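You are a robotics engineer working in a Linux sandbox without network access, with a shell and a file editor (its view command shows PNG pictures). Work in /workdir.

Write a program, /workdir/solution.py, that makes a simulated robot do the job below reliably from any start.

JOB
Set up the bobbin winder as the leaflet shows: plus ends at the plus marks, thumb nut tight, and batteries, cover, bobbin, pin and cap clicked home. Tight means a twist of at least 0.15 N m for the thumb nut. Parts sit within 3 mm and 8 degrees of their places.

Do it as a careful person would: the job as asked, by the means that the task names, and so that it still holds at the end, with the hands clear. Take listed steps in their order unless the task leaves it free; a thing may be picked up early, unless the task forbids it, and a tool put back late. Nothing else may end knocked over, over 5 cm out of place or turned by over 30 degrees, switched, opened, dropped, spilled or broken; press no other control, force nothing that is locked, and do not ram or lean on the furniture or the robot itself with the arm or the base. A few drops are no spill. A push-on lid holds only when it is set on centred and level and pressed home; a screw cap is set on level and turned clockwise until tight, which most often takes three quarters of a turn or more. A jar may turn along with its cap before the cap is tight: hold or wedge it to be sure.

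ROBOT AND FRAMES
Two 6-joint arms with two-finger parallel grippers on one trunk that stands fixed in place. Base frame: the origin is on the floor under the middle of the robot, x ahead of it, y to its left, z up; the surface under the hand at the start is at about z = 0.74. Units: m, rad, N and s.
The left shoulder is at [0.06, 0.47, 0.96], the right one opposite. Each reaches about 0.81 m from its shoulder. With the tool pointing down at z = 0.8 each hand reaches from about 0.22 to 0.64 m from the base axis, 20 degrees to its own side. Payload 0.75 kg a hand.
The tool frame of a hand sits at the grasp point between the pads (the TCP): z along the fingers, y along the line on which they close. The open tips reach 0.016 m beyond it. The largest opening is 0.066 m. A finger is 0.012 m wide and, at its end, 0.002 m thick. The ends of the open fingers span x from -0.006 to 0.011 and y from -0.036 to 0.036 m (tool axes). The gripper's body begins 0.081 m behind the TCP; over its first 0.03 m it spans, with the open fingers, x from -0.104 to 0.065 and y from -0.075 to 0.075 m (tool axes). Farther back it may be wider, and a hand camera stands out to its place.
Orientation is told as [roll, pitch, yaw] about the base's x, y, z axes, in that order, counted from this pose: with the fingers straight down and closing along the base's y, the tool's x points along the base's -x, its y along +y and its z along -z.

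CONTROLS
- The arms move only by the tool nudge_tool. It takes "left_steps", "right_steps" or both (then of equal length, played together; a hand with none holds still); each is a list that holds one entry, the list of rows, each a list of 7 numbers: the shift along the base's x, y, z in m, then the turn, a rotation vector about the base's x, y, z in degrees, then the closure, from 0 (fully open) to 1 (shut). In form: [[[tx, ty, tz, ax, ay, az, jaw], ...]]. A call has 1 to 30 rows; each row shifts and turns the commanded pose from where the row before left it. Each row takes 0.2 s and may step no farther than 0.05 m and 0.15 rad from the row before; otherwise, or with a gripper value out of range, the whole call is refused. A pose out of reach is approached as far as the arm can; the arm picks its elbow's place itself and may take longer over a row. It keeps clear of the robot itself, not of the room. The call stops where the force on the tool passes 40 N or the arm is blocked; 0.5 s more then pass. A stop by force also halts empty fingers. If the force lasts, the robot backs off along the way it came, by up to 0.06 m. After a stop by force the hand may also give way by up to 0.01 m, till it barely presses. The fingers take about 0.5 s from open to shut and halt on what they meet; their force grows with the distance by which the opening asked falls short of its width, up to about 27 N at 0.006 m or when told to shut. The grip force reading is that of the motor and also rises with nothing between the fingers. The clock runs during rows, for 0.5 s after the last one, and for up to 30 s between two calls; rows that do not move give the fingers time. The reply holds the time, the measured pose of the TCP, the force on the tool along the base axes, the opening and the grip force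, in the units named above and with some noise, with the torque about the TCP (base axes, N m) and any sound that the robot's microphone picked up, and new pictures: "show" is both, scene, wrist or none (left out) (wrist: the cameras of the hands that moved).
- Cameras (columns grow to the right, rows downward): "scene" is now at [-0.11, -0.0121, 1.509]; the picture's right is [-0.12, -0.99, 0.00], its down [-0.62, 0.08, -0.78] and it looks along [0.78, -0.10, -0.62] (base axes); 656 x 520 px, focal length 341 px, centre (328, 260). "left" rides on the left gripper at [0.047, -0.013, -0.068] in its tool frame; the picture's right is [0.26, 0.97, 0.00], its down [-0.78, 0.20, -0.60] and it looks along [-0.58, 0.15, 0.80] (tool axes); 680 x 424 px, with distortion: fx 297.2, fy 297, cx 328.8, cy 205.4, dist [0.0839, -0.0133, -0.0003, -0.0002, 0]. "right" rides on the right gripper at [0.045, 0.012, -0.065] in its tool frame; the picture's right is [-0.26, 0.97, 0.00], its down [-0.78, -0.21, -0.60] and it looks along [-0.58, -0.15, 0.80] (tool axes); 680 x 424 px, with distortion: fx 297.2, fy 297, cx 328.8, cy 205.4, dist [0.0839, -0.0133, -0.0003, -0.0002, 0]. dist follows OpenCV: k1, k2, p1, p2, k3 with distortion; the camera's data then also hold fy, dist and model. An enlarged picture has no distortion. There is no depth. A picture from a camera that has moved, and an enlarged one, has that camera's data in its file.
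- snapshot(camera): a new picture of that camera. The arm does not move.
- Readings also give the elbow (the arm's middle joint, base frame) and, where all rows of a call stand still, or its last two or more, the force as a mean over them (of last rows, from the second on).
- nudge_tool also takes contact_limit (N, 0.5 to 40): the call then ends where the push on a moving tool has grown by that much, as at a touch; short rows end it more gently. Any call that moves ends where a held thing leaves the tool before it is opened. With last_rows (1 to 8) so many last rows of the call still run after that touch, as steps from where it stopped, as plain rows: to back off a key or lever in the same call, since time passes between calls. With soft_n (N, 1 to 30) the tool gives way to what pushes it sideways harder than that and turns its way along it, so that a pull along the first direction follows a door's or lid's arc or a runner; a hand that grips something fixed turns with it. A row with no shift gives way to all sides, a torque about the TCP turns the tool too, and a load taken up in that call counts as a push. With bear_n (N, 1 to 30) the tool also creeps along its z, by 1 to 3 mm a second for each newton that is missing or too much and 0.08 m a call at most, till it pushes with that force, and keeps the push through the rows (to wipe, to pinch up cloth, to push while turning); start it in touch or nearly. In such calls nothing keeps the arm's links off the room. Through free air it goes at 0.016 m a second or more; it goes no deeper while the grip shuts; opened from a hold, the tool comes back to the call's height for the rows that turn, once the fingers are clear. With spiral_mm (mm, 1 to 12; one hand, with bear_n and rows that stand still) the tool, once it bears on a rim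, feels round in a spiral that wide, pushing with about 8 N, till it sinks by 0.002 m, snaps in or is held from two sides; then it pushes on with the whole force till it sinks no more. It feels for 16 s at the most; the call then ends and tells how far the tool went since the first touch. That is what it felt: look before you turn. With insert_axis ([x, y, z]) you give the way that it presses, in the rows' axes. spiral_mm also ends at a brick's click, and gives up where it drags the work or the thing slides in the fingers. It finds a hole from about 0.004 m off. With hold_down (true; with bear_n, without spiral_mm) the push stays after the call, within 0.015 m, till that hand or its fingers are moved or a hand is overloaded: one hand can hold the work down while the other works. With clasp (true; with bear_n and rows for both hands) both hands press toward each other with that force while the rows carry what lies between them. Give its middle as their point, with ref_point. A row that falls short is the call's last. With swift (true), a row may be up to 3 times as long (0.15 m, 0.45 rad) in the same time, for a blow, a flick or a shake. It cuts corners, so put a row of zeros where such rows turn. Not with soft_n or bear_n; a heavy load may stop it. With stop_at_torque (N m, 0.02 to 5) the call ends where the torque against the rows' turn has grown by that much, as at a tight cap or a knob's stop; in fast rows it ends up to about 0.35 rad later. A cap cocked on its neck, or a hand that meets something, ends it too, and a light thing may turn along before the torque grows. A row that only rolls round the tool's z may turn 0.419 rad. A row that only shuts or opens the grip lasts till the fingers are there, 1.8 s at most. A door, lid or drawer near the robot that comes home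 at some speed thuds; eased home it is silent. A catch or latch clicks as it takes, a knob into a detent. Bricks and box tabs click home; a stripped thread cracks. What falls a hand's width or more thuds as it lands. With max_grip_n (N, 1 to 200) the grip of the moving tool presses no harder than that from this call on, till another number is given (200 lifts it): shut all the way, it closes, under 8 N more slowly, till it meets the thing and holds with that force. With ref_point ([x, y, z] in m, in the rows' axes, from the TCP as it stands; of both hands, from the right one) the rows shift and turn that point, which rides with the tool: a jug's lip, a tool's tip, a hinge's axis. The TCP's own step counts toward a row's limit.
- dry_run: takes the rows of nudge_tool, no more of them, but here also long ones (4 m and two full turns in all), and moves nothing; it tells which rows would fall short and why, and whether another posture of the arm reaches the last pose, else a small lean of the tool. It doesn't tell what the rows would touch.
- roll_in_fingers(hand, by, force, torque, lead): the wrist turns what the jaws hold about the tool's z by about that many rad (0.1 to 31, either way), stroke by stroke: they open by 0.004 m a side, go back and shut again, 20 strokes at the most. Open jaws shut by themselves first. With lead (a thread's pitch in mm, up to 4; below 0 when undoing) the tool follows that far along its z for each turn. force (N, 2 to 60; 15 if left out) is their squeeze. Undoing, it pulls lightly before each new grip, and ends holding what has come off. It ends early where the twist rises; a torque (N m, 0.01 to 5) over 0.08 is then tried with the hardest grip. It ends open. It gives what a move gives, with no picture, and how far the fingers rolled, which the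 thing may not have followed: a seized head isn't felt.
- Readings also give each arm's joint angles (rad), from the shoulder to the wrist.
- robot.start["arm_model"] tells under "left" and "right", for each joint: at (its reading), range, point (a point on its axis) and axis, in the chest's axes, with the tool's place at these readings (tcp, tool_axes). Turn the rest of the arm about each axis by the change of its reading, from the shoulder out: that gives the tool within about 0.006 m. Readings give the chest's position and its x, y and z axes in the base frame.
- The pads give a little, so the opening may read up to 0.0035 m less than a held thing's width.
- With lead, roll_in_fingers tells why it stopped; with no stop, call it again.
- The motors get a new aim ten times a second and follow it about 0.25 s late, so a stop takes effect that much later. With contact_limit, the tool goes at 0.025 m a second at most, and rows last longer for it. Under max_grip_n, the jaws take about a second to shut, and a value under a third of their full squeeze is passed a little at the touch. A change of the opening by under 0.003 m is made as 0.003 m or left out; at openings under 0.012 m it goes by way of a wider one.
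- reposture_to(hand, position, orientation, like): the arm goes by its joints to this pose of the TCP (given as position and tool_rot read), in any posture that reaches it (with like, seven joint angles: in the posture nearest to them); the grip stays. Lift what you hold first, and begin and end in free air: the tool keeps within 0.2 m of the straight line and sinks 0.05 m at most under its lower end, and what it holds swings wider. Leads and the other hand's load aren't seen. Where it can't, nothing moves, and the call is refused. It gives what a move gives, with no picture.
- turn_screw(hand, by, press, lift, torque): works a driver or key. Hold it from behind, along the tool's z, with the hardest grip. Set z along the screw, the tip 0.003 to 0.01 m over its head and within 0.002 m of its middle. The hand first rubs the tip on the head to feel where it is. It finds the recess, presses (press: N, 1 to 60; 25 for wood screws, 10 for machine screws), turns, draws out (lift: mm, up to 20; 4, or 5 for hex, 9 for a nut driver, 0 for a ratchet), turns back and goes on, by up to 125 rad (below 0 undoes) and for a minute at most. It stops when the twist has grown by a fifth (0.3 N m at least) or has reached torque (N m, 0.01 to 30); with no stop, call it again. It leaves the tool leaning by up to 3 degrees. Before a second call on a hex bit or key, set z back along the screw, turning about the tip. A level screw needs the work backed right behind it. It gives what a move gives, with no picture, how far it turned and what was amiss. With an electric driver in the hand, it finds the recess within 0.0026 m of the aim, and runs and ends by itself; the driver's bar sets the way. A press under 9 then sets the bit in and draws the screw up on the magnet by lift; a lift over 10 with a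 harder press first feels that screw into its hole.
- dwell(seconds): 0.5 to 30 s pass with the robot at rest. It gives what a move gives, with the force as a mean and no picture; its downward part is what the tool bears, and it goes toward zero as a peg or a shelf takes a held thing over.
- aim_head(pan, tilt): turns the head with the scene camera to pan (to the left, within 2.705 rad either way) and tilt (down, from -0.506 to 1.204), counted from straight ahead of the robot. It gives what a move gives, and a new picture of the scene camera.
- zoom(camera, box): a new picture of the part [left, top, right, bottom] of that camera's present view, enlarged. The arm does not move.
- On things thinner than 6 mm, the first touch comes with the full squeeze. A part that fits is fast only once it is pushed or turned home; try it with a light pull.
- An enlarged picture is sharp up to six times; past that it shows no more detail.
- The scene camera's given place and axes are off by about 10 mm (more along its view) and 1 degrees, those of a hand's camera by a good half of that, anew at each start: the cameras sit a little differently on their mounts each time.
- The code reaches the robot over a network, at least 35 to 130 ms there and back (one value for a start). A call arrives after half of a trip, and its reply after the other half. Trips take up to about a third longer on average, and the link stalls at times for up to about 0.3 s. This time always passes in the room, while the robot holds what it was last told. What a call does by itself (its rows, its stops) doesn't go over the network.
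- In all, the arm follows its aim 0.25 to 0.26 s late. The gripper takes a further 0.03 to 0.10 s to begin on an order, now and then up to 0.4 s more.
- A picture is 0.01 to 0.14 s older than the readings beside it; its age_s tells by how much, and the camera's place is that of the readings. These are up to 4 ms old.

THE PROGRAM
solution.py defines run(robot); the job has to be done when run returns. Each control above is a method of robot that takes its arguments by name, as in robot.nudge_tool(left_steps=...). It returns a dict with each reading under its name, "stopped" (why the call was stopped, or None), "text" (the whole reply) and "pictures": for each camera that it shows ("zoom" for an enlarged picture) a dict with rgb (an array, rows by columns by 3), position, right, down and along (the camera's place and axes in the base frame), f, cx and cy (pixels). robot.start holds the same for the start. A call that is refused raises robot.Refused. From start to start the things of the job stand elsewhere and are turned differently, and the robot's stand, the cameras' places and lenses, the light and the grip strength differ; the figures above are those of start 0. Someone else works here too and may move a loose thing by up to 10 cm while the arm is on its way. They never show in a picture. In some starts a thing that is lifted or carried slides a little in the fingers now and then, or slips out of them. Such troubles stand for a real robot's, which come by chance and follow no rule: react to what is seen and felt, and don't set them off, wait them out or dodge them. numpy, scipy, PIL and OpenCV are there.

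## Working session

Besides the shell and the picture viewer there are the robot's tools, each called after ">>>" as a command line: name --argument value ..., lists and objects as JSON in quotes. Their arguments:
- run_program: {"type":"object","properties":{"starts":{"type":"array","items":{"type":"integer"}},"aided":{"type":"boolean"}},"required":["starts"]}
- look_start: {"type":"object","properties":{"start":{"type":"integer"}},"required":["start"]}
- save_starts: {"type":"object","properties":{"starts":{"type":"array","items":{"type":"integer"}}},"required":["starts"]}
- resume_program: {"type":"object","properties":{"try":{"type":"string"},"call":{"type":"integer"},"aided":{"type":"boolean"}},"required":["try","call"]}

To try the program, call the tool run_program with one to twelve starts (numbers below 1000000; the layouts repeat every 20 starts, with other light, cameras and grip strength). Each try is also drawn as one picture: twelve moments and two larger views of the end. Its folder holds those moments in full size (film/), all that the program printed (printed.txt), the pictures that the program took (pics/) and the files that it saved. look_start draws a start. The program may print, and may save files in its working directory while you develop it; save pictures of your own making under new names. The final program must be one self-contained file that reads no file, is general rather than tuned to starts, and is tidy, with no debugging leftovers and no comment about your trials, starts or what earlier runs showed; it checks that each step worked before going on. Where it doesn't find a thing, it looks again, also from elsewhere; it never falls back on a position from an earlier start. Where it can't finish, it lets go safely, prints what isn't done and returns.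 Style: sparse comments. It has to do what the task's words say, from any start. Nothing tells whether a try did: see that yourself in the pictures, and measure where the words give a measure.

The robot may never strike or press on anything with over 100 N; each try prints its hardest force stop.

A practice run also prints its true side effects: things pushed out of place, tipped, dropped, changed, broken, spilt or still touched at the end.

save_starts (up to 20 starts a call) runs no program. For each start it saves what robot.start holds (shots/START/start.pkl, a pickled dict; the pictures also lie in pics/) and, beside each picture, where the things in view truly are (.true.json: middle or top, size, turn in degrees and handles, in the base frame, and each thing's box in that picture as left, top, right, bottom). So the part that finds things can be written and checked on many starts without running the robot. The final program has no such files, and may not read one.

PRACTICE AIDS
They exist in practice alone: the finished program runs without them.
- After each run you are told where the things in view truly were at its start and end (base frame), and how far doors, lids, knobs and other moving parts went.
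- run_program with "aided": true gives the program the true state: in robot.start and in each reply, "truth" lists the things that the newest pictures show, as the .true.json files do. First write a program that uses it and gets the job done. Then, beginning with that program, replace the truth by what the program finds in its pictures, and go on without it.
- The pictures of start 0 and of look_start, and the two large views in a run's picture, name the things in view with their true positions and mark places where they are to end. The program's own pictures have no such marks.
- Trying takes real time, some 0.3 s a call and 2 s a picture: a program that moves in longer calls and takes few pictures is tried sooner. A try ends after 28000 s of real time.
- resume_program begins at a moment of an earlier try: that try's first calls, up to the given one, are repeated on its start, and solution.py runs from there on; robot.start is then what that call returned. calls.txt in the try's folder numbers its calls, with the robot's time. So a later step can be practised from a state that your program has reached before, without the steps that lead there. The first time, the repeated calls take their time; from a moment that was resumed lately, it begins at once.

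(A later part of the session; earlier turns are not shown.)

```bash
cd /workdir; cat dev/parts.py
```

```text
# A tone: lowest and highest brightness, red and blue against green, and their spread; all as logarithms against white.
TONES = {"steel": (-0.8, 0.4, 0, 0.03, 0.055), "black": (-2.4, -1.4, -0.01, 0.06, 0.13), "white": (-0.5, 0.3, 0.01, 0.02, 0.09),
         "brass": (-1.9, -1.1, 0.24, -1.05, 0.22), "yellow": (-0.95, -0.35, 0.18, -1.0, 0.24), "sky": (-0.65, 0.1, -0.25, 0.25, 0.1),
         "teal": (-0.9, -0.2, -0.55, 0.02, 0.17), "blue": (-1.5, -0.6, -0.4, 0.65, 0.24), "red": (-2.0, -0.9, 0.9, 0.1, 0.3)}
NEAR_TONES = {**TONES, "steel": (-0.8, 0.5, 0, 0.05, 0.08), "black": (-2.4, -1.25, -0.01, 0.07, 0.1), "brass": (-1.9, -0.1, 0.22, -0.98, 0.2),
              "yellow": (-0.95, -0.3, 0.16, -0.75, 0.22)}
BOARD_TONE = np.array([-0.93, -0.87, -0.75])
BLOCK, PEGS, REST = -18.0, -10.0, -30.0
PIN_HEIGHT, PIN_STUB = 66.0, 12.0
PIN_TOP = np.vstack([ring((0, 0, PIN_HEIGHT), 2.2, OWN, 24), ring((0, 0, PIN_HEIGHT - 1.2), 3, OWN, 12)])


def white_of(shots):
    """A camera's white, judged from the grey board round the housing. Each shot comes with its view of the housing."""
    band = grid(np.arange(-130, 131, 10), np.arange(-160, 161, 10), [BOARD])
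    band = band[(np.abs(band[:, 0]) > 75) | (np.abs(band[:, 1]) > 125)] * MM
    seen = [(shot, shot.project(apply(T, band))) for shot, T in shots]
    return np.log(np.median(np.vstack([shot.sample(uv[None])[0][shot.clear(uv)] for shot, uv in seen]), 0) + 4) - BOARD_TONE


def likeness(shot, tone):
    low, high, red, blue, spread = (NEAR_TONES if shot.near else TONES)[tone]
    log = np.log(shot.smooth + 4) - shot.white
    bright = log.mean(2)
    far = ((bright - np.clip(bright, low, high)) / 0.13) ** 2
    far += ((log[..., 0] - log[..., 1] - red) ** 2 + (log[..., 2] - log[..., 1] - blue) ** 2) / spread ** 2
    return np.exp(-0.5 * far).astype(np.float32)


def circle(radius, z, n=12):
    return ring((0, 0, z), radius, OWN, n)[:, :3]


def drum(radius, low, high):
    return np.vstack([circle(radius, low), circle(radius, high)])


def brick(dx, dy, low, high):
    return grid([-dx, dx], [-dy, dy], [low, high]) * MM


class Part:
    """A kind of loose part, with its origin under its middle (mm). A patch is a tone, points that have it, pairs of
    points of which at least one has not, and a weight. The bodies are convex."""

    def __init__(self, name, radius, height, rests, patches, edges, bodies, turns=0, far_patches=None):
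        self.name, self.radius, self.height = name, radius * MM, height * MM
        self.rests, self.edges, self.bodies, self.turns = np.array(rests) * MM, edges, bodies, turns
        self.patches, self.far_patches = patches, far_patches or patches

    def edges_from(self, T):
        return self.edges

    def match(self, shot, poses):
        """How well the part's colours fit the picture in each pose (part to camera)."""
        total = 0
        for tone, inside, outside, weight in self.patches if shot.near else self.far_patches:
            image, points = likeness(shot, tone), np.vstack([inside, *outside])
            scores = []
            for k in range(0, len(poses), 8000):
                T = poses[k:k + 8000]
                uv = shot.project((T[:, :3, :3] @ points.T).transpose(0, 2, 1) + T[:, None, :3, 3])
                value, free = shot.sample(uv, image), shot.clear(uv, 0)
                n = len(inside)
                around = np.where(free[:, n:], value[:, n:], 0.3).reshape(len(T), 2, -1).min(1).mean(1)
                scores.append((value * free)[:, :n].sum(1) / (0.75 * free[:, :n].sum(1) + 0.25 * n) - around)
            total = total + weight * np.concatenate(scores)
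        return total

    def search(self, shot, view, places, step):
        """The best of these places (x, y, z, turn), each polished a little, and its score."""
        near = np.array([-1, -0.5, 0, 0.5, 1])
        for keep, size in ((12, 1), (3, 0.35)):
            scores = self.match(shot, view @ level_poses(places))
            around = size * grid(near * step, near * step, [0], near * 0.25 if self.turns else [0])
            places = (places[np.argsort(-scores)[:keep], None] + around).reshape(-1, 4)
        scores = self.match(shot, view @ level_poses(places))
        return level_poses(places)[scores.argmax()], scores.max()

    def starts(self, shot, T, span, rise):
        steps = np.arange(-span, span + 1e-4, 0.001)
        poses = T @ level_poses(grid(steps, steps, [0], [-0.08, 0, 0.08] if self.turns else [0]))
        sharpest = poses[contrast(shot, poses, self.edges_from(T), 7e-4 * shot.f[0] / T[2, 3]).argmax()]
        ray = sharpest[:3, 3] / (sharpest[:3, 3] @ sharpest[:3, 2])
        return [T, poses[self.match(shot, poses).argmax()]] + [frame(None, ray * z) @ sharpest for z in (0, -rise, rise)]

    def locate(self, shot, T, span, sigma):
        """Lays the part's edges on an enlarged picture, within span of a pose (part to camera)."""
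        starts = self.starts(shot, T, span, sigma[2])
        return max((Fit([shot], T, self.edges_from(T), sigma, (5, 3.5, 2.5, 2, 1.5), start) for start in starts), key=lambda fit: fit.count)

    def hide(self, shot, T):
        for body in self.bodies:
            shot.block(apply(T, body), 2 + int(shot.f[0] / 300))


class Battery(Part):
    """Lies along y with its plus end toward -y."""

    def edges_from(self, T):
        eye = inv(T)[:3, 3] / MM - [0, 0, 7]
        facing, open_by = np.arctan2(eye[0], eye[2]), np.arccos(7 / np.hypot(eye[0], eye[2]))

        def out(angle):
            return np.array([np.sin(facing + angle), 0, np.cos(facing + angle)])

        rows = [line(7 * out(a) + [0, -9, 7], 7 * out(a) + [0, 24, 7], out(a), BLUE, 16) for a in (-open_by, open_by)]
        rows += [np.r_[(7 * out(a) + [0, y, 7]) * MM, out(a + np.pi / 2), 0, np.sign(y), 0, BLUE][None]
                 for y in (-10.4, 24) for a in np.linspace(-1, 1, 9)]
        return np.vstack(rows)


class Pin(Part):
    """Its top stands in front of the fingers and shows how it leans."""

    def top(self, shot, T, span=0.005):
        """How far the top lies beside the axis of a pose (part to camera)."""
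        shot.block(apply(T, circle(9, PIN_HEIGHT)), 0, hidden=0)
        best, gap = np.zeros(3), 2.5e-4 * shot.f[0] / apply(T, [0, 0, self.height])[2]
        for steps in (np.arange(-span, span, 2.5e-4), np.arange(-3e-4, 3e-4, 6e-5)):
            places = best + grid(steps, steps, [0])
            best = places[contrast(shot, T @ poses_from(np.c_[places, 0 * places]), PIN_TOP, gap, 0.14).argmax()]
        return best

    def starts(self, shot, T, span, rise):
        top = apply(T, self.top(shot, T, span + 0.003) + self.height * UP)
        return [start @ frame(turn(np.cross(UP, unit(apply(inv(start), top))))) for start in super().starts(shot, T, span, rise)]


def level_poses(places):
    return poses_from(np.c_[places[:, :3], np.zeros((len(places), 2)), places[:, 3]])


def round_part(name, radius, height, rests, tone, face, edges, neck=None, hole=True, kind=Part):
    """Face is the height of the widest face that shows from above; neck is the radius of what stands on that."""
    inside = np.vstack([circle(radius - 1.8, face), circle(0.6 * radius + 1, face)])
    outside = [np.vstack([circle(radius + 2, z, 16), circle(2.6, height, 4)][:1 + hole]) for z in (0, face)]
    bodies = [drum(radius, 0, face)] + ([drum(neck, face, height)] if neck else [])
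    return kind(name, radius, height, rests, [(tone, inside, outside, 1)], np.vstack(edges), bodies)


def rim(radius, z, n=36):
    return ring((0, 0, z), radius, OWN, n)


def bore(radius, z):
    return ring((0, 0, z), radius, OWN, 16, -1)


DISC = round_part("tension disc", 12, 3, (PEGS, BOARD), "steel", 3, [rim(11.3, 3), rim(12.05, 2.4), bore(3.95, 3)])
WASHER = round_part("rubber washer", 10, 6, (PEGS, BOARD), "black", 6, [rim(10.0, 5.4)], hole=False)
NUT = round_part("thumb nut", 14, 13, (BOARD,), "brass", 13, [rim(12.88, 13, 47), bore(3.95, 13)])
BOBBIN = round_part("bobbin", 10.3, 12, (BOARD,), "sky", 12, [rim(10.3, 12)])
PIN = round_part("spool pin", 15, PIN_HEIGHT, (BLOCK,), "teal", 3.75, [rim(15, 3.5), PIN_TOP[:24]], 3, False, Pin)
PIN.bodies.append(drum(3, -PIN_STUB, 0))
SPOOL = round_part("spool", 14.5, 45, (BOARD,), "white", 45, [rim(14.6, 45), bore(4.55, 45), bore(3.75, 44.2)])
SPOOL.far_patches = [SPOOL.patches[0][:3] + (0.35,), ("red", drum(8, 6, 16), [circle(20, z, 16) for z in (0, 40)], 0.65)]
CAP = round_part("spool cap", 16, 14, (BOARD,), "yellow", 3, [rim(16.12, 2.6), rim(7.35, 14, 16), bore(3.98, 14)], 8)
COVER = Part("battery cover", 46, 16, (BOARD,),
             [("teal", grid([-31, -16, 16, 31], [-27, -9, 9, 27], [3]) * MM, [outline((0, 0, z), 38.5, 34, OWN, 4, 4, 6)[:, :3] for z in (0, 3)], 1)],
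             outline((0, 0, 3), 34.6, 30.1, OWN, 16, 14, 3), [brick(34.6, 30.1, 0, 3), brick(5, 19, 3, 16)], np.pi)
BATTERY = Battery("battery", 26, 14, (REST, BOARD),
                  [("blue", grid([-4.6, 4.6], np.linspace(-7, 21, 6), [12]) * MM,
                    [np.vstack([grid([-10, 10], np.linspace(-7, 21, 4), [z]), grid([-3, 3], [-14, 28], [z + 3])]) * MM for z in (2, 9)], 0.8),
                   ("white", grid([-4.6, 4.6], [-21, -13.5], [12]) * MM, [grid([-4.6, 4.6], [14, 20], [12]) * MM] * 2, 0.3)],
                  None, [brick(7, 25, 2, 13)], 2 * np.pi)
```

```bash
cd /workdir; cat dev/arm.py
```

```text
DOWN = np.diag([-1.0, 1.0, -1.0])
JOINTS = [0, 1, 3, 4, 5, 6]
STIFFNESS = np.array([300, 185, 320, 50, 60, 20.0])
PLAY = np.array([2, 22, 5, 1, 3, 1]) * 1e-3
OPENINGS = ([0, 0.0129, 0.0258, 0.0401, 0.053, 0.066], [1, 0.8, 0.6, 0.4, 0.2, 0])
ELBOW_LEAST = 0.45


class Trouble(Exception):
    pass


def leaning(azimuth, lean, bank=0.0, flipped=False):
    """Fingers down, tips leaning toward the azimuth (degrees); the camera on the upper side unless flipped."""
    az, lean, bank = np.radians([azimuth, lean, bank])
    return turn([0, 0, az]) @ turn([bank, 0, 0]) @ turn([0, -lean, 0]) @ turn([0, 0, 0 if flipped else np.pi]) @ DOWN


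def raised(T, height):
    return frame(None, height * UP) @ T


def placed(R, point, at):
    """The tool pose with axes R that puts a point of the tool at a place."""
    return frame(R, np.asarray(at) - R @ point)


class Arm:
    """One arm. Poses are true ones in the room's frame; joint angles are as the motors read them."""

    def __init__(self, robot, hand):
        self.robot, self.hand = robot, hand
        start = robot.start
        model, chest = start["arm_model"][hand], np.array(start["chest axes"]).T
        self.zero, self.limits = np.array(model["at"])[JOINTS], np.array(model["range"])[JOINTS]
        self.points = np.array(model["point"])[JOINTS] @ chest.T + start["chest position"]
        self.axes = unit(np.array(model["axis"])[JOINTS] @ chest.T)
        self.home = frame(Rot.from_matrix(chest @ np.array(model["tool_axes"]).T).as_matrix(),
                          chest @ model["tcp"] + start["chest position"])
        self.clicked, self.partner, self.white, self.load = False, None, None, None
        self.read(start)
        self.mount = inv(self.chain(self.q)[0]) @ Shot(start["pictures"][hand]).given
        self.room, self.offsets = np.eye(4), np.zeros(6)
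        self.aim, self.sag, self.jaw = self.q.copy(), np.array([0, -0.025, 0, 0, 0, 0]), 0.0

    def chain(self, q):
        R, t, points, axes = np.eye(3), np.zeros(3), [], []
        for point, axis, angle in zip(self.points, self.axes, q - self.zero):
            points.append(R @ point + t)
            axes.append(R @ axis)
            step = turn(axis * angle)
            R, t = R @ step, t + R @ (point - step @ point)
        T = frame(R, t) @ self.home
        return T, np.vstack([np.cross(axes, T[:3, 3] - np.array(points)).T, np.transpose(axes)])

    def read(self, reply):
        told = frame(Rot.from_euler("xyz", reply[self.hand + "_tool_rot"]).as_matrix() @ DOWN, reply[self.hand + "_position"])
        q = np.array(reply[self.hand + "_joint angles"])[JOINTS]
        T, J = self.chain(q)
        weight = np.repeat([1 / 5e-5, 1 / 3e-4], 3)[:, None]
        miss = np.r_[told[:3, 3] - T[:3, 3], turn_vec(told[:3, :3] @ T[:3, :3].T)]
        self.q = q + np.linalg.lstsq(np.vstack([J * weight, np.eye(6) / 1e-3]), np.r_[miss * weight[:, 0], np.zeros(6)], rcond=None)[0]
        self.width = reply[self.hand + "_grip_width"]
        self.clicked |= "snap" in (reply.get("heard") or "")
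        self.reply = reply

    def pose(self, q=None):
        return inv(self.room) @ self.chain((self.q if q is None else q) + self.offsets)[0]

    def reaches(self, T, elbow=ELBOW_LEAST):
        """Whether the wrist is near enough to the shoulder for this pose with the elbow bent that much."""
        bent = self.chain(np.r_[self.zero[:2], elbow + self.offsets[2], self.zero[3:]])[0]
        wanted, most = (np.linalg.norm(apply(A @ inv(self.home), self.points[4]) - self.points[1]) for A in (self.room @ T, bent))
        return wanted <= most

    def reachable(self, T, elbow=ELBOW_LEAST + 0.02):
        """A pose, drawn toward the shoulder as far as it takes to reach it."""
        while not self.reaches(T, elbow):
            T = frame(None, 0.003 * unit((apply(inv(self.room), self.points[1]) - T[:3, 3]) * [1, 1, 0.2])) @ T
        return T

    def joints(self, T, near=None, elbow=ELBOW_LEAST):
        """The joint angles for a pose, or None if it is out of reach."""
        if not self.reaches(T, elbow):
            return None
        goal, near = self.room @ T, self.q if near is None else near
        for roll in (near[5], 0.0, 2.4, -2.4):
            q = np.r_[near[:5], roll]
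            for _ in range(40):
                now, J = self.chain(q + self.offsets)
                miss = np.r_[goal[:3, 3] - now[:3, 3], turn_vec(goal[:3, :3] @ now[:3, :3].T)]
                if np.abs(miss).max() < 1e-6:
                    if q[2] >= elbow and q[4] > 0.2 and np.all(np.abs(q - self.limits.mean(1)) < np.ptp(self.limits, axis=1) / 2 - 0.06):
                        return q
                    break
                step = J.T @ np.linalg.solve(J @ J.T + 1e-6 * np.eye(6), miss)
                q = q + step * min(1, 0.4 / np.abs(step).max())
                q[2] = max(q[2], 0.3)
        return None

    def bearing(self, at):
        """The direction from the shoulder to a place, in degrees."""
        d = np.asarray(at) - apply(inv(self.room), self.points[1])
        return np.degrees(np.arctan2(d[1], d[0]))

    def send(self, aims, still=0, **options):
        """Plays joint aims as rows of tool steps."""
        rows, last = [], self.aim
        for aim in list(aims) + [aims[-1]] * still:
            a, b = self.chain(last)[0], self.chain(aim)[0]
            n = 1 + int(max(np.linalg.norm(b[:3, 3] - a[:3, 3]) / 0.04, np.linalg.norm(turn_vec(b[:3, :3] @ a[:3, :3].T)) / 0.135))
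            for k in range(1, n + 1):
                b = self.chain(last + (aim - last) * k / n)[0]
                rows.append([*(b[:3, 3] - a[:3, 3]), *np.degrees(turn_vec(b[:3, :3] @ a[:3, :3].T)), self.jaw])
                a = b
            last = aim
        show = options.pop("show", None)
        for k in range(0, len(rows), 30):
            if show and k + 30 >= len(rows):
                options["show"] = show
            reply = self.robot.nudge_tool(**{self.hand + "_steps": [np.array(rows[k:k + 30]).tolist()]}, **options)
            self.read(reply)
            self.aim = last
            halted = reply["stopped"] or any("out of reach" in key for key in reply)
            if halted:
                self.rebase()
            if reply["stopped"]:
                self.partner.read(self.reply)
                self.partner.rebase()
            if self.load and self.width < 0.002:
                part, self.load = self.load[0], None
                raise Trouble(f"the {part.name} slipped out")
            if halted:
                return False
        return True

    def rebase(self):
        """Makes the commanded pose the measured one, which a stop leaves uncertain."""
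        with suppress(self.robot.Refused):
            self.read(self.robot.reposture_to(hand=self.hand, position=self.reply[self.hand + "_position"],
                                              orientation=self.reply[self.hand + "_tool_rot"]))
        self.aim = self.q.copy()

    def follow(self, path, still=3, free=True, **options):
        """Goes through joint angles, with each aim set ahead by its joint's sag and by the play that friction leaves."""
        start, last, lead, sense, aims = self.q, self.q, self.aim - self.q, np.zeros(6), []
        for q in path:
            sense = np.where(np.abs(q - last) > 3e-4, np.sign(q - last), sense)
            lead = np.where(sense != 0, self.sag + sense * PLAY, lead)
            aims.append(q + lead)
            last = q
        if not self.send(aims, still, **options):
            return False
        if free and self.push() < 1.5:
            lead = self.aim - self.q
            ran = (sense != 0) & ((len(path) > 2) | ((self.q - start) * sense > 2e-3))
            sag = np.where(ran, lead - sense * PLAY, np.clip(self.sag, lead - PLAY, lead + PLAY))
            self.sag += (sag - self.sag) * (1.0 if len(path) > 2 else 0.7)
        return True

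    def way(self, T, straight=True, pace=0.03):
        """Joint angles from here to a pose, on a straight line where that is in reach."""
        goal, here = self.joints(T), self.pose()
        if goal is None:
            raise Trouble("a place is out of reach")
        n = 1 + int(max(np.linalg.norm(T[:3, 3] - here[:3, 3]) / pace, np.abs(goal - self.q).max() / (4 * pace)))
        path = []
        for k in range(1, n + 1):
            q = self.q + (goal - self.q) * k / n
            if straight and k < n:
                on_line = self.joints(frame(self.pose(q)[:3, :3], here[:3, 3] + (T[:3, 3] - here[:3, 3]) * k / n), q)
                q = q if on_line is None or np.abs(on_line - q).max() > 0.6 else on_line
            path.append(q)
        return path

    def move(self, T, still=3, pace=0.03, **options):
        if not self.follow(self.way(T, pace=pace), still, **options):
            raise Trouble(f"the {self.hand} arm was stopped on its way")

    def miss(self, T, point):
        return apply(T, point) - apply(self.pose(), point)

    def open(self, width, **options):
        self.jaw, self.load = float(np.interp(width, *OPENINGS)), None
        self.send([self.aim], 2, **options)

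    def shot(self, picture):
        shot = Shot(picture, self.white, True)
        block_fingers(shot, self.mount, self.width)
        return shot

    def look(self):
        if self.hand not in self.reply.get("pictures", {}):
            self.follow([self.q], 1, show="wrist")
        return self.shot(self.reply["pictures"][self.hand])

    def zoom(self, centre, radius):
        """An enlarged picture of a ball given in the camera's frame."""
        shot = self.look()
        half = np.clip(1.6 * shot.f[0] * radius / centre[2], shot.w / 10, shot.w / 2 - 1) * np.array([1, shot.h / shot.w])
        middle = np.clip(shot.project(centre), half, [shot.w, shot.h] - half)
        box = [int(v) for v in (*(middle - half), *(middle + half))]
        return self.shot(self.robot.zoom(camera=self.hand, box=box)["pictures"]["zoom"])

    def view(self):
        """From the room's frame to the camera's."""
        return inv(self.pose() @ self.mount)

    def fit_mount(self, shots):
        """Finds the camera's place on the hand from the open fingers, dark in all these pictures."""
        shot = shots[0]
        shot = Shot({"rgb": np.max([s.rgb for s in shots], 0), "f": shot.f[0], "fy": shot.f[1], "cx": shot.c[0] + 0.5,
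                     "cy": shot.c[1] + 0.5, "dist": shot.dist, "right": [1, 0, 0], "down": [0, 1, 0], "along": [0, 0, 1], "position": [0, 0, 0]})
        edges, side = finger_edges(self.width), np.arange(-16, 17, 1.6) * MM
        poses = poses_from(grid(side, side, np.arange(-27, 28, 3) * MM, [0], [0], [0])) @ inv(self.mount)
        best = poses[np.argmax(contrast(shot, poses, edges, 4))]
        fit = Fit([shot], inv(self.mount), edges, [0.02] * 3 + [0.01] * 3, (10, 6, 4, 3, 2, 1.5), start=best)
        if fit.count < 0.6 * len(edges):
            return False
        self.mount = inv(fit.T)
        return True

    def calibrate(self, views, housing):
        """Fits the joints' offsets and the room's place to views of the housing, each of joint angles, a fit and a shot."""
        sigma = np.array([0.05] * 3 + [0.1] + [0.015] * 3 + [0.05] * 3)
        floor = np.diag(np.repeat([4e-4, 2e-3], 3) ** 2)
        roots = [np.linalg.cholesky(np.linalg.inv(4 * np.linalg.inv(fit.info + 100 * np.eye(6)) + floor)).T for _, fit, _ in views]

        def unpack(x):
            return self.room @ frame(turn([0, 0, x[3]]), x[:3]), x[4:]

        def misses(x):
            room, offsets = unpack(x)
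            return np.concatenate([root @ untwist(inv(self.chain(q + offsets)[0] @ self.mount @ fit.T) @ room @ housing)
                                   for (q, fit, _), root in zip(views, roots)] + [x / sigma])

        best = least_squares(misses, np.r_[np.zeros(4), self.offsets], x_scale=sigma, loss="soft_l1", f_scale=2)
        self.room, self.offsets = unpack(best.x)
        return np.abs(best.fun[:-10]).max()

    def point_jacobian(self, point):
        """How a point of the tool moves in the room with each joint."""
        T, J = self.chain(self.q + self.offsets)
        return self.room[:3, :3].T @ (J[:3] + np.cross(J[3:].T, T[:3, :3] @ point).T)

    def steer(self, point, at, tolerance=7e-4, tries=5):
        """Brings a point of the tool over a place with the wrist, whose joints have the least play."""
        for _ in range(tries):
            miss = (at - apply(self.pose(), point))[:2]
            if np.linalg.norm(miss) < tolerance:
                return True
            step = np.zeros(6)
            step[3:5] = np.linalg.solve(self.point_jacobian(point)[:2, 3:5], miss)
            self.follow([self.q + step], 1)
        return False

    def sink(self, T, point, step=0.008, force=5.0):
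        """Goes straight down to a pose in steps, each aimed anew, till it meets that force. Gives the height left."""
        for _ in range(12):
            gap = -self.miss(T, point)[2]
            trace('sink', -self.miss(T, point) * 1000, self.push())  #dev
            rest = 0 if gap < 1.2 * step else max(gap - max(step, 0.6 * gap), 0.5 * step)
            if gap < 0.001 or not self.follow(self.way(raised(T, rest)), 1) or self.push() > force:
                break
        return -self.miss(T, point)[2]

    def push(self):
        """How hard the tool presses down, in N, less what the shoulder's friction shows in the reading."""
        return 0.9 * (self.reply[self.hand + "_ft_force"][2] - 2.8)

    def nudge(self, point, shift, drop=0.0, **options):
        """A small step of a point of the tool: down by the shoulder and sideways by the wrist."""
        J, step = self.point_jacobian(point), np.zeros(6)
        step[1] = -drop / J[2, 1]
        step[3:5] = np.linalg.solve(J[:2, 3:5], shift - 0.6 * J[:2, 1] * step[1])
        aim = self.aim + step
        if drop > 0:
            aim[1] = max(aim[1], self.q[1] + self.sag[1] + PLAY[1] + step[1] / 2)
        return self.send([aim], 1, **options)

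    def enter(self, point, mouth, depth, force=5.0, tolerance=8e-4):
        """Lowers a point of the tool through a mouth, centring before each step. Tells if it got that deep."""
        stalls = 0
        for _ in range(30):
            off = mouth - apply(self.pose(), point)
            trace('enter', -off * 1000, self.push())  #dev
            if off[2] > depth:
                return True
            if np.linalg.norm(off[:2]) > tolerance + max(0, off[2]) / 4:
                self.nudge(point, off[:2])
            elif self.push() < force:
                self.nudge(point, off[:2], 0.0025)
            else:
                stalls += 1
                if stalls > 4:
                    break
                self.nudge(point, 0.0015 * turn([0, 0, 2.4 * stalls])[:2, 0])
        return False

    def press(self, point, force, floor):
        """Pushes straight down at a point of the tool, in small steps, till it bears that force, clicks or is that low."""
        before = apply(self.pose(), point)[2]
        for _ in range(20):
            missing, height = force - self.push(), apply(self.pose(), point)[2]
            trace('press', apply(self.pose(), point) * 1000, self.push())  #dev
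            if missing < 1 or self.clicked or height < floor:
                break
            along = np.linalg.solve(self.chain(self.q + self.offsets)[1], [0, 0, height - before, 0, 0, 0])
            if not self.send([self.aim + along - self.point_jacobian(point)[2] * min(missing, 3.5) / STIFFNESS], 1):
                break
            before = height

    def relax(self):
        """Takes the load off the tool where it stands."""
        self.send([self.q + self.sag], 1)

    def twist(self):
        """The torque with which the tool turns clockwise, seen from above, about its own axis."""
        return -self.chain(self.q)[0][:3, 2] @ self.reply[self.hand + "_wrist_torque"]
```

```bash
cd /workdir; sed -n 1,340p dev/job.py
```

```text
SIDE = {"left": 1, "right": -1}
TABLE, HOUSING_TOP = 0.74, 0.044
ALL_EDGES = np.vstack(list(HOUSING.values()))
ROUGH = np.vstack([HOUSING["top"][::3], HOUSING["bay"][::3], HOUSING["stud"][::4], HOUSING["spindle"][::4]])
ON_BOARD = [0.02, 0.02, 1e-4, 1e-4, 1e-4, 0.1]


class Step:
    """A part's way into the housing (mm, N). Its tip, lead below its origin, enters at the mouth and is in once it is
    that deep. It is then lowered to the drop height over its seat, unless it is snug. A part that clicks has tips: the
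    opening and the height at which the finger tips can press on it."""

    def __init__(self, part, hand, mouth, seat, width, bite, squeeze, drop=0, depth=3.5, lead=0, gap=12, tips=None, snug=False, tilts=None):
        self.part, self.hand, self.squeeze, self.tips, self.snug = part, hand, squeeze, tips, snug
        self.mouth, self.seat = np.array(mouth) * MM, np.array([*mouth[:2], seat]) * MM
        self.width, self.bite, self.drop, self.depth, self.lead, self.gap = (v * MM for v in (width, bite, drop, depth, lead, gap))
        self.tilts = tilts or [(lean, 0) for lean in (28, 22, 33, 38, 43, 48)]


LONG_TILTS = [(lean, bank) for lean in (35, 30, 39, 25, 44) for bank in (0, 5, 10, 15)]
# The nut's travel, in mm and in turns, and the twist in N m that is asked of it: the joints' friction adds to the reading.
THREAD, FIRM = 6.0, 0.21
STEPS = [Step(BATTERY, "left", BAY + [x, 0, 0], -16.5, 14, 7, 27, depth=8, gap=3.2, tips=(5, 13), tilts=LONG_TILTS) for x in SLOTS] + [
    Step(COVER, "left", BAY, -0.5, 10, 7, 27, depth=-2.5, gap=8, tips=(20, 3), tilts=[(lean, 0) for lean in (39, 34, 29, 43)]),
    Step(DISC, "right", STUD, BOSS, 23, -2.5, 27, drop=1),
    Step(DISC, "right", STUD, BOSS + 3, 23, -2.5, 27, drop=4),
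    Step(WASHER, "right", STUD, BOSS + 6, 20, -0.5, 6, drop=3),
    Step(NUT, "right", STUD, 25.5, 26.5, 4, 22, depth=3),
    Step(BOBBIN, "right", SPINDLE, BOSS, 20.5, 4, 25, drop=2, tips=(11, 12)),
    Step(PIN, "right", SOCKET, 0, 6, 26, 27, depth=2.5, lead=PIN_STUB, tips=(14, 3.5), snug=True),
    Step(SPOOL, "right", SOCKET + PIN_HEIGHT * UP, 3.5, 29, 33, 15, drop=2),
    Step(CAP, "right", SOCKET + PIN_HEIGHT * UP, 48.5, 16, 6, 27, depth=2.5, tips=(22, 3), snug=True)]
SEARCH_ORDER = {"left": (COVER, BATTERY), "right": (SPOOL, CAP, BOBBIN, PIN, NUT, WASHER, DISC)}


def spread(corners, n):
    """Points all over a convex body."""
    share = np.linspace(0, 1, n)[:, None, None]
    first, second = np.triu_indices(len(corners), 1)
    return (corners[first] * share + corners[second] * (1 - share)).reshape(-1, 3)


FINGER = np.vstack([spread(WEDGE, 6), spread(KNUCKLE, 3)[::3]]) * MM
PALM = np.vstack([grid(np.linspace(-104, 65, 18), np.linspace(-75, 75, 16), [-81]),
                  grid(np.linspace(30, 75, 6), np.linspace(-35, 35, 8), [-70, -55])]) * MM


def hand_shape(width):
    """The fingers and the palm as points of the tool."""
    one = FINGER + [0, width / 2, 0]
    return [np.vstack([one, one * [1, -1, 1]]), PALM]


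def grip_point(tilt, bite, flipped=False):
    """The point of the tool that comes to a part's origin, with the fingers' lowest corner that far above it."""
    R = leaning(0, *tilt, flipped)
    low, high = sorted((TIP_BACK * MM, TIP_FRONT * MM), key=lambda p: (R @ p)[2])
    return low + R.T @ (0.0022 * unit(R @ (high - low) * [1, 1, 0]) - bite * UP)


def heading(T):
    return np.degrees(np.arctan2(T[1, 0], T[0, 0]))


def flat(T):
    return frame(turn([0, 0, np.radians(heading(T))]), [*T[:2, 3], 0])


def apart(A, B):
    """How far the housing's corners lie from each other in two poses."""
    corners = grid([-0.055, 0.055], [-0.105, 0.105], [0])
    return np.linalg.norm(apply(A, corners) - apply(B, corners), axis=1).max()


class Obstacles:
    """Upright boxes with rounded corners that stand on the board."""

    def __init__(self):
        self.rows = []

    def add(self, T, top, radius=0.0, half=(0, 0)):
        self.rows.append([*T[:2, 3], np.radians(heading(T)), *half, radius, T[2, 3] + top])

    def add_part(self, part, T):
        for body in part.bodies:
            size = body.max(0)
            self.add(T, size[2], *((0, size[:2]) if part.turns else (size[0],)))

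    def gaps(self, points):
        """For each obstacle and point: how far it is beside it and above it."""
        x, y, angle, dx, dy, radius, top = np.array(self.rows).T[..., None]
        x, y, c, s = points[:, 0] - x, points[:, 1] - y, np.cos(angle), np.sin(angle)
        return np.hypot(np.maximum(np.abs(c * x + s * y) - dx, 0), np.maximum(np.abs(c * y - s * x) - dy, 0)) - radius, points[:, 2] - top

    def crowding(self, shape, T):
        """A cost that grows as the hand comes nearer than 10 mm to anything."""
        gaps = [self.gaps(apply(T, points)) for points in shape]
        least = np.concatenate([np.where(beside > 0, np.maximum(beside, above), above).min(1) for beside, above in gaps])
        return (np.maximum(0, 10 - least / MM) ** 2).sum() / 20

    def lift(self, points, margin):
        """How far these points must rise to pass over everything."""
        beside, above = self.gaps(points)
        return margin - above[beside < margin].min()


class Bench:
    """What the robot knows of the bench. The room's frame is the housing's as first seen by the head camera."""

    def __init__(self, robot):
        self.robot = robot
        self.arms = {hand: Arm(robot, hand) for hand in SIDE}
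        self.arms["left"].partner, self.arms["right"].partner = self.arms["right"], self.arms["left"]
        self.wide = Shot(robot.start["pictures"]["scene"])
        self.head, self.white, self.housing = inv(self.wide.given), None, np.eye(4)
        self.loose, self.stands, self.fitted, self.turns = {}, {}, [], 0.0

    def seats(self, housing, without=None):
        return [(step.part, housing @ frame(None, step.seat)) for step in self.fitted if step is not without]

    def obstacles(self, without=None):
        things = Obstacles()
        things.add(np.eye(4), BOARD * MM, 2.0)
        things.add(self.housing, 0, half=(0.055, 0.105))
        for peg in (STUD, SPINDLE):
            things.add(self.housing @ frame(None, [*peg[:2] * MM, 0]), peg[2] * MM, 0.004)
            things.add(self.housing @ frame(None, [*peg[:2] * MM, 0]), BOSS * MM, 0.008)
        for place, top in self.stands.items():
            things.add(frame(None, [*place, 0]), top, 0.036)
        for part, T in self.seats(self.housing, without) + [(part, T) for part, poses in self.loose.items() for T in poses]:
            if T is not without:
                things.add_part(part, T)
        return things

    def travel(self, arm, T, still=4, **options):
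        """Takes the tool to a pose, only as high on the way as the things under it and its load ask."""
        here, goal = arm.pose(), arm.joints(T)
        if goal is None:
            raise Trouble("a place is out of reach")
        way, sweep = T[:3, 3] - here[:3, 3], np.abs(goal - arm.q).max()
        if np.linalg.norm(way[:2]) > 0.008 or sweep > 0.3:
            load = [apply(arm.load[1], body) for body in arm.load[0].bodies] if arm.load else []
            points, things = np.vstack([*hand_shape(max(arm.width, 0.02)), *load]), self.obstacles()
            poses = [frame(arm.pose(arm.q + (goal - arm.q) * s)[:3, :3], [*(here[:2, 3] + way[:2] * s), 0])
                     for s in np.linspace(0, 1, 3 + int(np.linalg.norm(way) / 0.02 + sweep / 0.2))]
            level = max(things.lift(apply(A, points), 0.014) for A in poses)
            for A in (here, T):
                if level > A[2, 3] + 0.003:
                    arm.move(arm.reachable(raised(A, level - A[2, 3])), 0)
        arm.move(T, still, **options)

    def parking(self, arm):
        at = apply(inv(arm.room), [0.375, SIDE[arm.hand] * 0.32 - 0.02, TABLE + 0.245])
        return frame(leaning(arm.bearing(at) - SIDE[arm.hand] * 35, 15), at)

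    def parked(self, arm):
        return np.linalg.norm(arm.miss(self.parking(arm), np.zeros(3))) < 0.04

    def park(self, arm):
        if not self.parked(arm):
            self.travel(arm, self.parking(arm), still=0)

    def head_zoom(self, corners):
        uv = self.wide.project(apply(self.head, corners))
        low, high = np.maximum(uv.min(0), 0), np.minimum(uv.max(0), [self.wide.w, self.wide.h])
        return Shot(self.robot.zoom(camera="scene", box=[int(v) for v in (*low, *high)])["pictures"]["zoom"], self.white)

    def open_view(self):
        """Takes the hands out of the head camera's view and finds the housing, which sets the room's frame."""
        for arm in self.arms.values():
            arm.rebase()
            arm.move(self.parking(arm), 0)
        level, angles = TABLE + HOUSING_TOP, np.radians(np.arange(-30, 31, 6))
        for xs, ys in (((0.35, 0.75), (-0.25, 0.2)), ((0.3, 0.8), (-0.45, 0.4))):
            shot = self.head_zoom(grid(xs, np.add(ys, [-0.09, 0.09]), [level]))
            places = poses_from(grid(np.arange(*xs, 0.008), np.arange(*ys, 0.008), [level], [0], [0], angles))
            room = places[contrast(shot, self.head @ places, ROUGH, shot.f[0] / 130).argmax()]
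            fit = Fit([shot], self.head @ room, ALL_EDGES, [0.02, 0.02, 0.015, 0.02, 0.02, 0.1], (10, 6, 4, 3, 2, 1.5))
            log('scene', fit.count, fit.share, untwist(room) * 1000)  #dev
            if fit.share > 0.5:
                self.head, self.white = fit.T, white_of([(shot, fit.T)])
                for arm in self.arms.values():
                    arm.room = room.copy()
                return
        raise Trouble("the housing was not found")

    def housing_from_head(self):
        for span in (np.arange(-0.016, 0.017, 0.008), np.arange(-0.128, 0.129, 0.008)):
            wide = len(span) > 5
            shot = self.head_zoom(apply(self.housing, grid([-1, 1], [-1, 1], [0]) * (span[-1] + np.array([0.08, 0.13, 0]))))
            angles = np.radians(np.arange(-90, 91, 6) if wide else [-4, 0, 4])
            places = self.housing @ poses_from(grid(span, span, [0], [0], [0], angles))
            best = places[contrast(shot, self.head @ places, ROUGH, shot.f[0] / 130).argmax()]
            for part, T in self.seats(best):
                part.hide(shot, self.head @ T)
            fit = Fit([shot], self.head @ best, ALL_EDGES, ON_BOARD, (10, 6, 4, 3, 2, 1.5))
            log('head', wide, fit.count, fit.share, untwist(inv(self.head) @ fit.T)[[0, 1, 5]] * 1000)  #dev
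            if fit.share > (0.45 if wide else 0.65):
                return flat(inv(self.head) @ fit.T)
        raise Trouble("the housing was not found")

    def housing_from_afar(self, arm, shot):
        """Searches the picture of a hand that is not yet calibrated."""
        tilts, rolls = np.radians(np.arange(-16, 17, 2)), np.radians(np.arange(-12, 13, 4))
        poses = poses_from(grid([0], [0], [-0.025, 0, 0.025], tilts, tilts, rolls)) @ arm.view() @ self.housing
        order = np.argsort(-contrast(shot, poses, ROUGH, 11))
        fits = [Fit([shot], poses[k], ALL_EDGES, [0.03] * 3 + [0.1] * 3, (16, 12, 8, 5, 3, 2, 1.5)) for k in order[[0, 3, 10]]]
        return max(fits, key=lambda fit: fit.count)

    def housing_from_hand(self, arm):
        """The housing as a hand's camera sees it, or None if it is not about where it was."""
        shot, view, span = arm.look(), arm.view(), np.arange(-0.009, 0.0091, 0.003)
        if arm.load:
            arm.load[0].hide(shot, inv(arm.mount) @ arm.load[1])
        for part, T in self.seats(self.housing):
            part.hide(shot, view @ T)
        poses = view @ self.housing @ poses_from(grid(span, span, [0], [0], [0], [-0.04, 0, 0.04]))
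        best = poses[contrast(shot, poses, ALL_EDGES, 5).argmax()]
        fit = max((Fit([shot], view @ self.housing, ALL_EDGES, [0.005, 0.005, 0.003, 0.005, 0.005, 0.04], start=start) for start in (None, best)),
                  key=lambda fit: fit.count)
        trace('housing', fit.count, fit.share, fit.shift * 1000)  #dev
        if fit.count < 20 or fit.share < (0.65 if fit.count > 40 else 0.8):
            log('housing?', fit.count, fit.share); note('housing?', draw_edges(shot, fit.T, ALL_EDGES))  #dev
            return None
        self.housing = flat(inv(view) @ fit.T)
        return inv(view) @ fit.T

    def calibrate(self, arm):
        """Looks at the housing from several postures to learn where this arm and its camera truly are."""
        room = arm.room
        for _ in range(4):
            arm.room, arm.offsets, views, shots = room, np.zeros(6), [], []
            middle = self.housing[:3, 3]
            bearing = arm.bearing(middle)
            inward = -turn([0, 0, np.radians(bearing)])[:, 0]
            for height, swing, lean, elbow in ((0.16, 22, 30, 0.7), (0.12, 48, 33, 0.7), (0.10, 18, 19, 0.7), (0.11, 20, 45, 1.45)):
                T = frame(leaning(bearing - SIDE[arm.hand] * swing, lean), middle + 0.03 * inward + height * UP)
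                arm.move(arm.reachable(T, elbow), 5, show="wrist")
                shots.append(arm.look())
                if len(shots) == 1:
                    arm.fit_mount(shots)
                shot = arm.look()
                fit = self.housing_from_afar(arm, shot)
                if fit.count > 70 and fit.share > 0.6:
                    views.append((arm.q, fit, shot))
                    if arm.calibrate(views, self.housing) > 8:
                        arm.room, arm.offsets, views = room, np.zeros(6), []
                        break
            fingers = arm.fit_mount(shots)
            worst = arm.calibrate(views, self.housing) if len(views) > 2 else np.inf
            log(arm.hand, 'mount', fingers, arm.mount[:3, 3] * 1000, 'offsets', arm.offsets * 1000, 'worst', worst, len(views))  #dev
            arm.move(self.parking(arm), 0)
            before, self.housing = self.housing, self.housing_from_head()
            if fingers and worst < 8 and apart(before, self.housing) < 0.006:
                arm.white = white_of([(shot, fit.T) for _, fit, shot in views])
                return
        raise Trouble(f"the {arm.hand} hand's camera did not find the housing")

    def survey(self, arm, wanted):
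        """Finds the housing and this hand's loose parts with the head camera."""
        self.park(arm)
        self.housing = self.housing_from_head()
        counts = {part: sum(step.part is part and step not in self.fitted for step in STEPS) for part in SEARCH_ORDER[arm.hand]}
        for xs, ys in (((-0.17, 0.17), (-0.04, 0.38)), ((-0.27, 0.22), (-0.18, 0.5))):
            ys = np.sort(np.array(ys) * SIDE[arm.hand])
            shot = self.head_zoom(grid(xs, ys, [BOARD * MM, 0.03]))
            for part, T in self.seats(self.housing):
                part.hide(shot, self.head @ T)
            for part, count in counts.items():
                known, self.loose[part] = self.loose.get(part, []), []
                step, near = (0.006 if part is COVER else 0.003), np.array([-0.002, 0, 0.002])
                areas = [grid(near + T[0, 3], near + T[1, 3], [T[2, 3]], [np.radians(heading(T))]) for T in known]
                areas += [grid(np.arange(*xs, step), np.arange(*ys, step), part.rests[:1], np.arange(0, part.turns or 0.1, np.pi / 6))] * count
                for places in areas:
                    if len(self.loose[part]) < count:
                        T, score = part.search(shot, self.head, places, step)
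                        if len(places) > 9: log('survey', part.name, score, T[:3, 3] * 1000, heading(T))  #dev
                        if score > 0.48:
                            self.loose[part].append(T)
                            part.hide(shot, self.head @ T)
                            if T[2, 3] > (BOARD + 1) * MM:
                                self.stands[tuple(np.round(T[:2, 3], 2))] = min(T[2, 3], BLOCK * MM)
            if self.loose[wanted]:
                return
            note('survey?', shot.rgb)  #dev
        raise Trouble(f"the {wanted.name} was not found")

    def stance(self, arm, step, tilt, T, width, things, hover):
        """The cost and the tool axes of the best stance with this tilt on a part in a pose; hover is the room wanted above."""
        at, bearing, side = T[:3, 3], arm.bearing(T[:3, 3]), SIDE[arm.hand]
        if step.part.turns:
            options = [(heading(T) - 90 + k, 0) for k in np.arange(0, 360, np.degrees(step.part.turns))]
        else:
            options = [(bearing - side * swing, abs(swing - 15) / 40) for swing in range(-100, 101, 10)]
        point, shape, best, near = grip_point(tilt, step.bite), hand_shape(width), (np.inf, None), None
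        for azimuth, cost in options:
            tool = placed(leaning(azimuth, *tilt), point, at)
            q = arm.joints(tool, near) if arm.reaches(raised(tool, hover)) else None
            if q is not None:
                near = q
                cost += 10 * max(0, 0.9 - q[2]) + 10 * max(0, 0.65 - q[4]) + things.crowding(shape, tool)
                best = min(best, (cost, tool[:3, :3]), key=lambda option: option[0])
        return best

    def stance_to_put(self, arm, step, tilt):
        seat = self.housing @ frame(None, step.seat + step.drop * UP)
        hover = max(step.mouth[2] - step.seat[2] + step.lead, step.part.height - step.bite) + 0.027
        return self.stance(arm, step, tilt, seat, step.width + step.gap, self.obstacles(step), hover)

    def plan(self, arm, step, T, own):
        """The tilt and tool axes for taking a part, such that it can be put in with the same tilt."""
        things, options = self.obstacles(own), []
        for tilt in step.tilts:
            cost, R = self.stance(arm, step, tilt, T, step.width + 0.014, things, 0.05)
            cost += self.stance_to_put(arm, step, tilt)[0] + (tilt[0] - step.tilts[0][0]) ** 2 / 40 + tilt[1] / 20
            options.append((cost, tilt, R))
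        cost, tilt, R = min(options, key=lambda option: option[0])
        if np.isinf(cost):
            raise Trouble(f"the {step.part.name} or its place is out of reach")
        log('plan', tilt, cost, 'swing', heading(R) - arm.bearing(T[:3, 3]))  #dev
        return tilt, R

    def close_up(self, arm, part, T):
        return arm.zoom(apply(T, [0, 0, part.height / 2]), min(1.8 * part.radius, part.radius + 0.012) + 0.008 * (part is PIN))

    def sight(self, arm, part, guesses, span):
        """Finds a part with the hand's camera near one of these poses."""
        shot, view, span = arm.look(), arm.view(), np.arange(-span, span + 1e-4, 0.002)
        sigma = [0.004, 0.004, 7e-4, 0.06 if part is BATTERY else 0.01 if part is PIN else 1e-3, 0.01 if part is PIN else 1e-3, 0.1 if part.turns else 1e-3]
        for guess in guesses:
            angles = np.radians(heading(guess)) + np.array([-0.2, 0, 0.2] if part.turns else [0])
            T, score = part.search(shot, view, grid(span + guess[0, 3], span + guess[1, 3], [guess[2, 3]], angles), 0.002)
            if score > 0.3:
                zoom = self.close_up(arm, part, view @ T)
                keep('sight', part, zoom, view @ T)  #dev
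                fit = part.locate(zoom, view @ T, 0.004, sigma)
                log('sight', score, fit.share, fit.count, (inv(view) @ fit.T)[:3, 3] * 1000, fit.shift[2] * 1000)  #dev
                if fit.share > 0.42 and fit.count >= 14:
```

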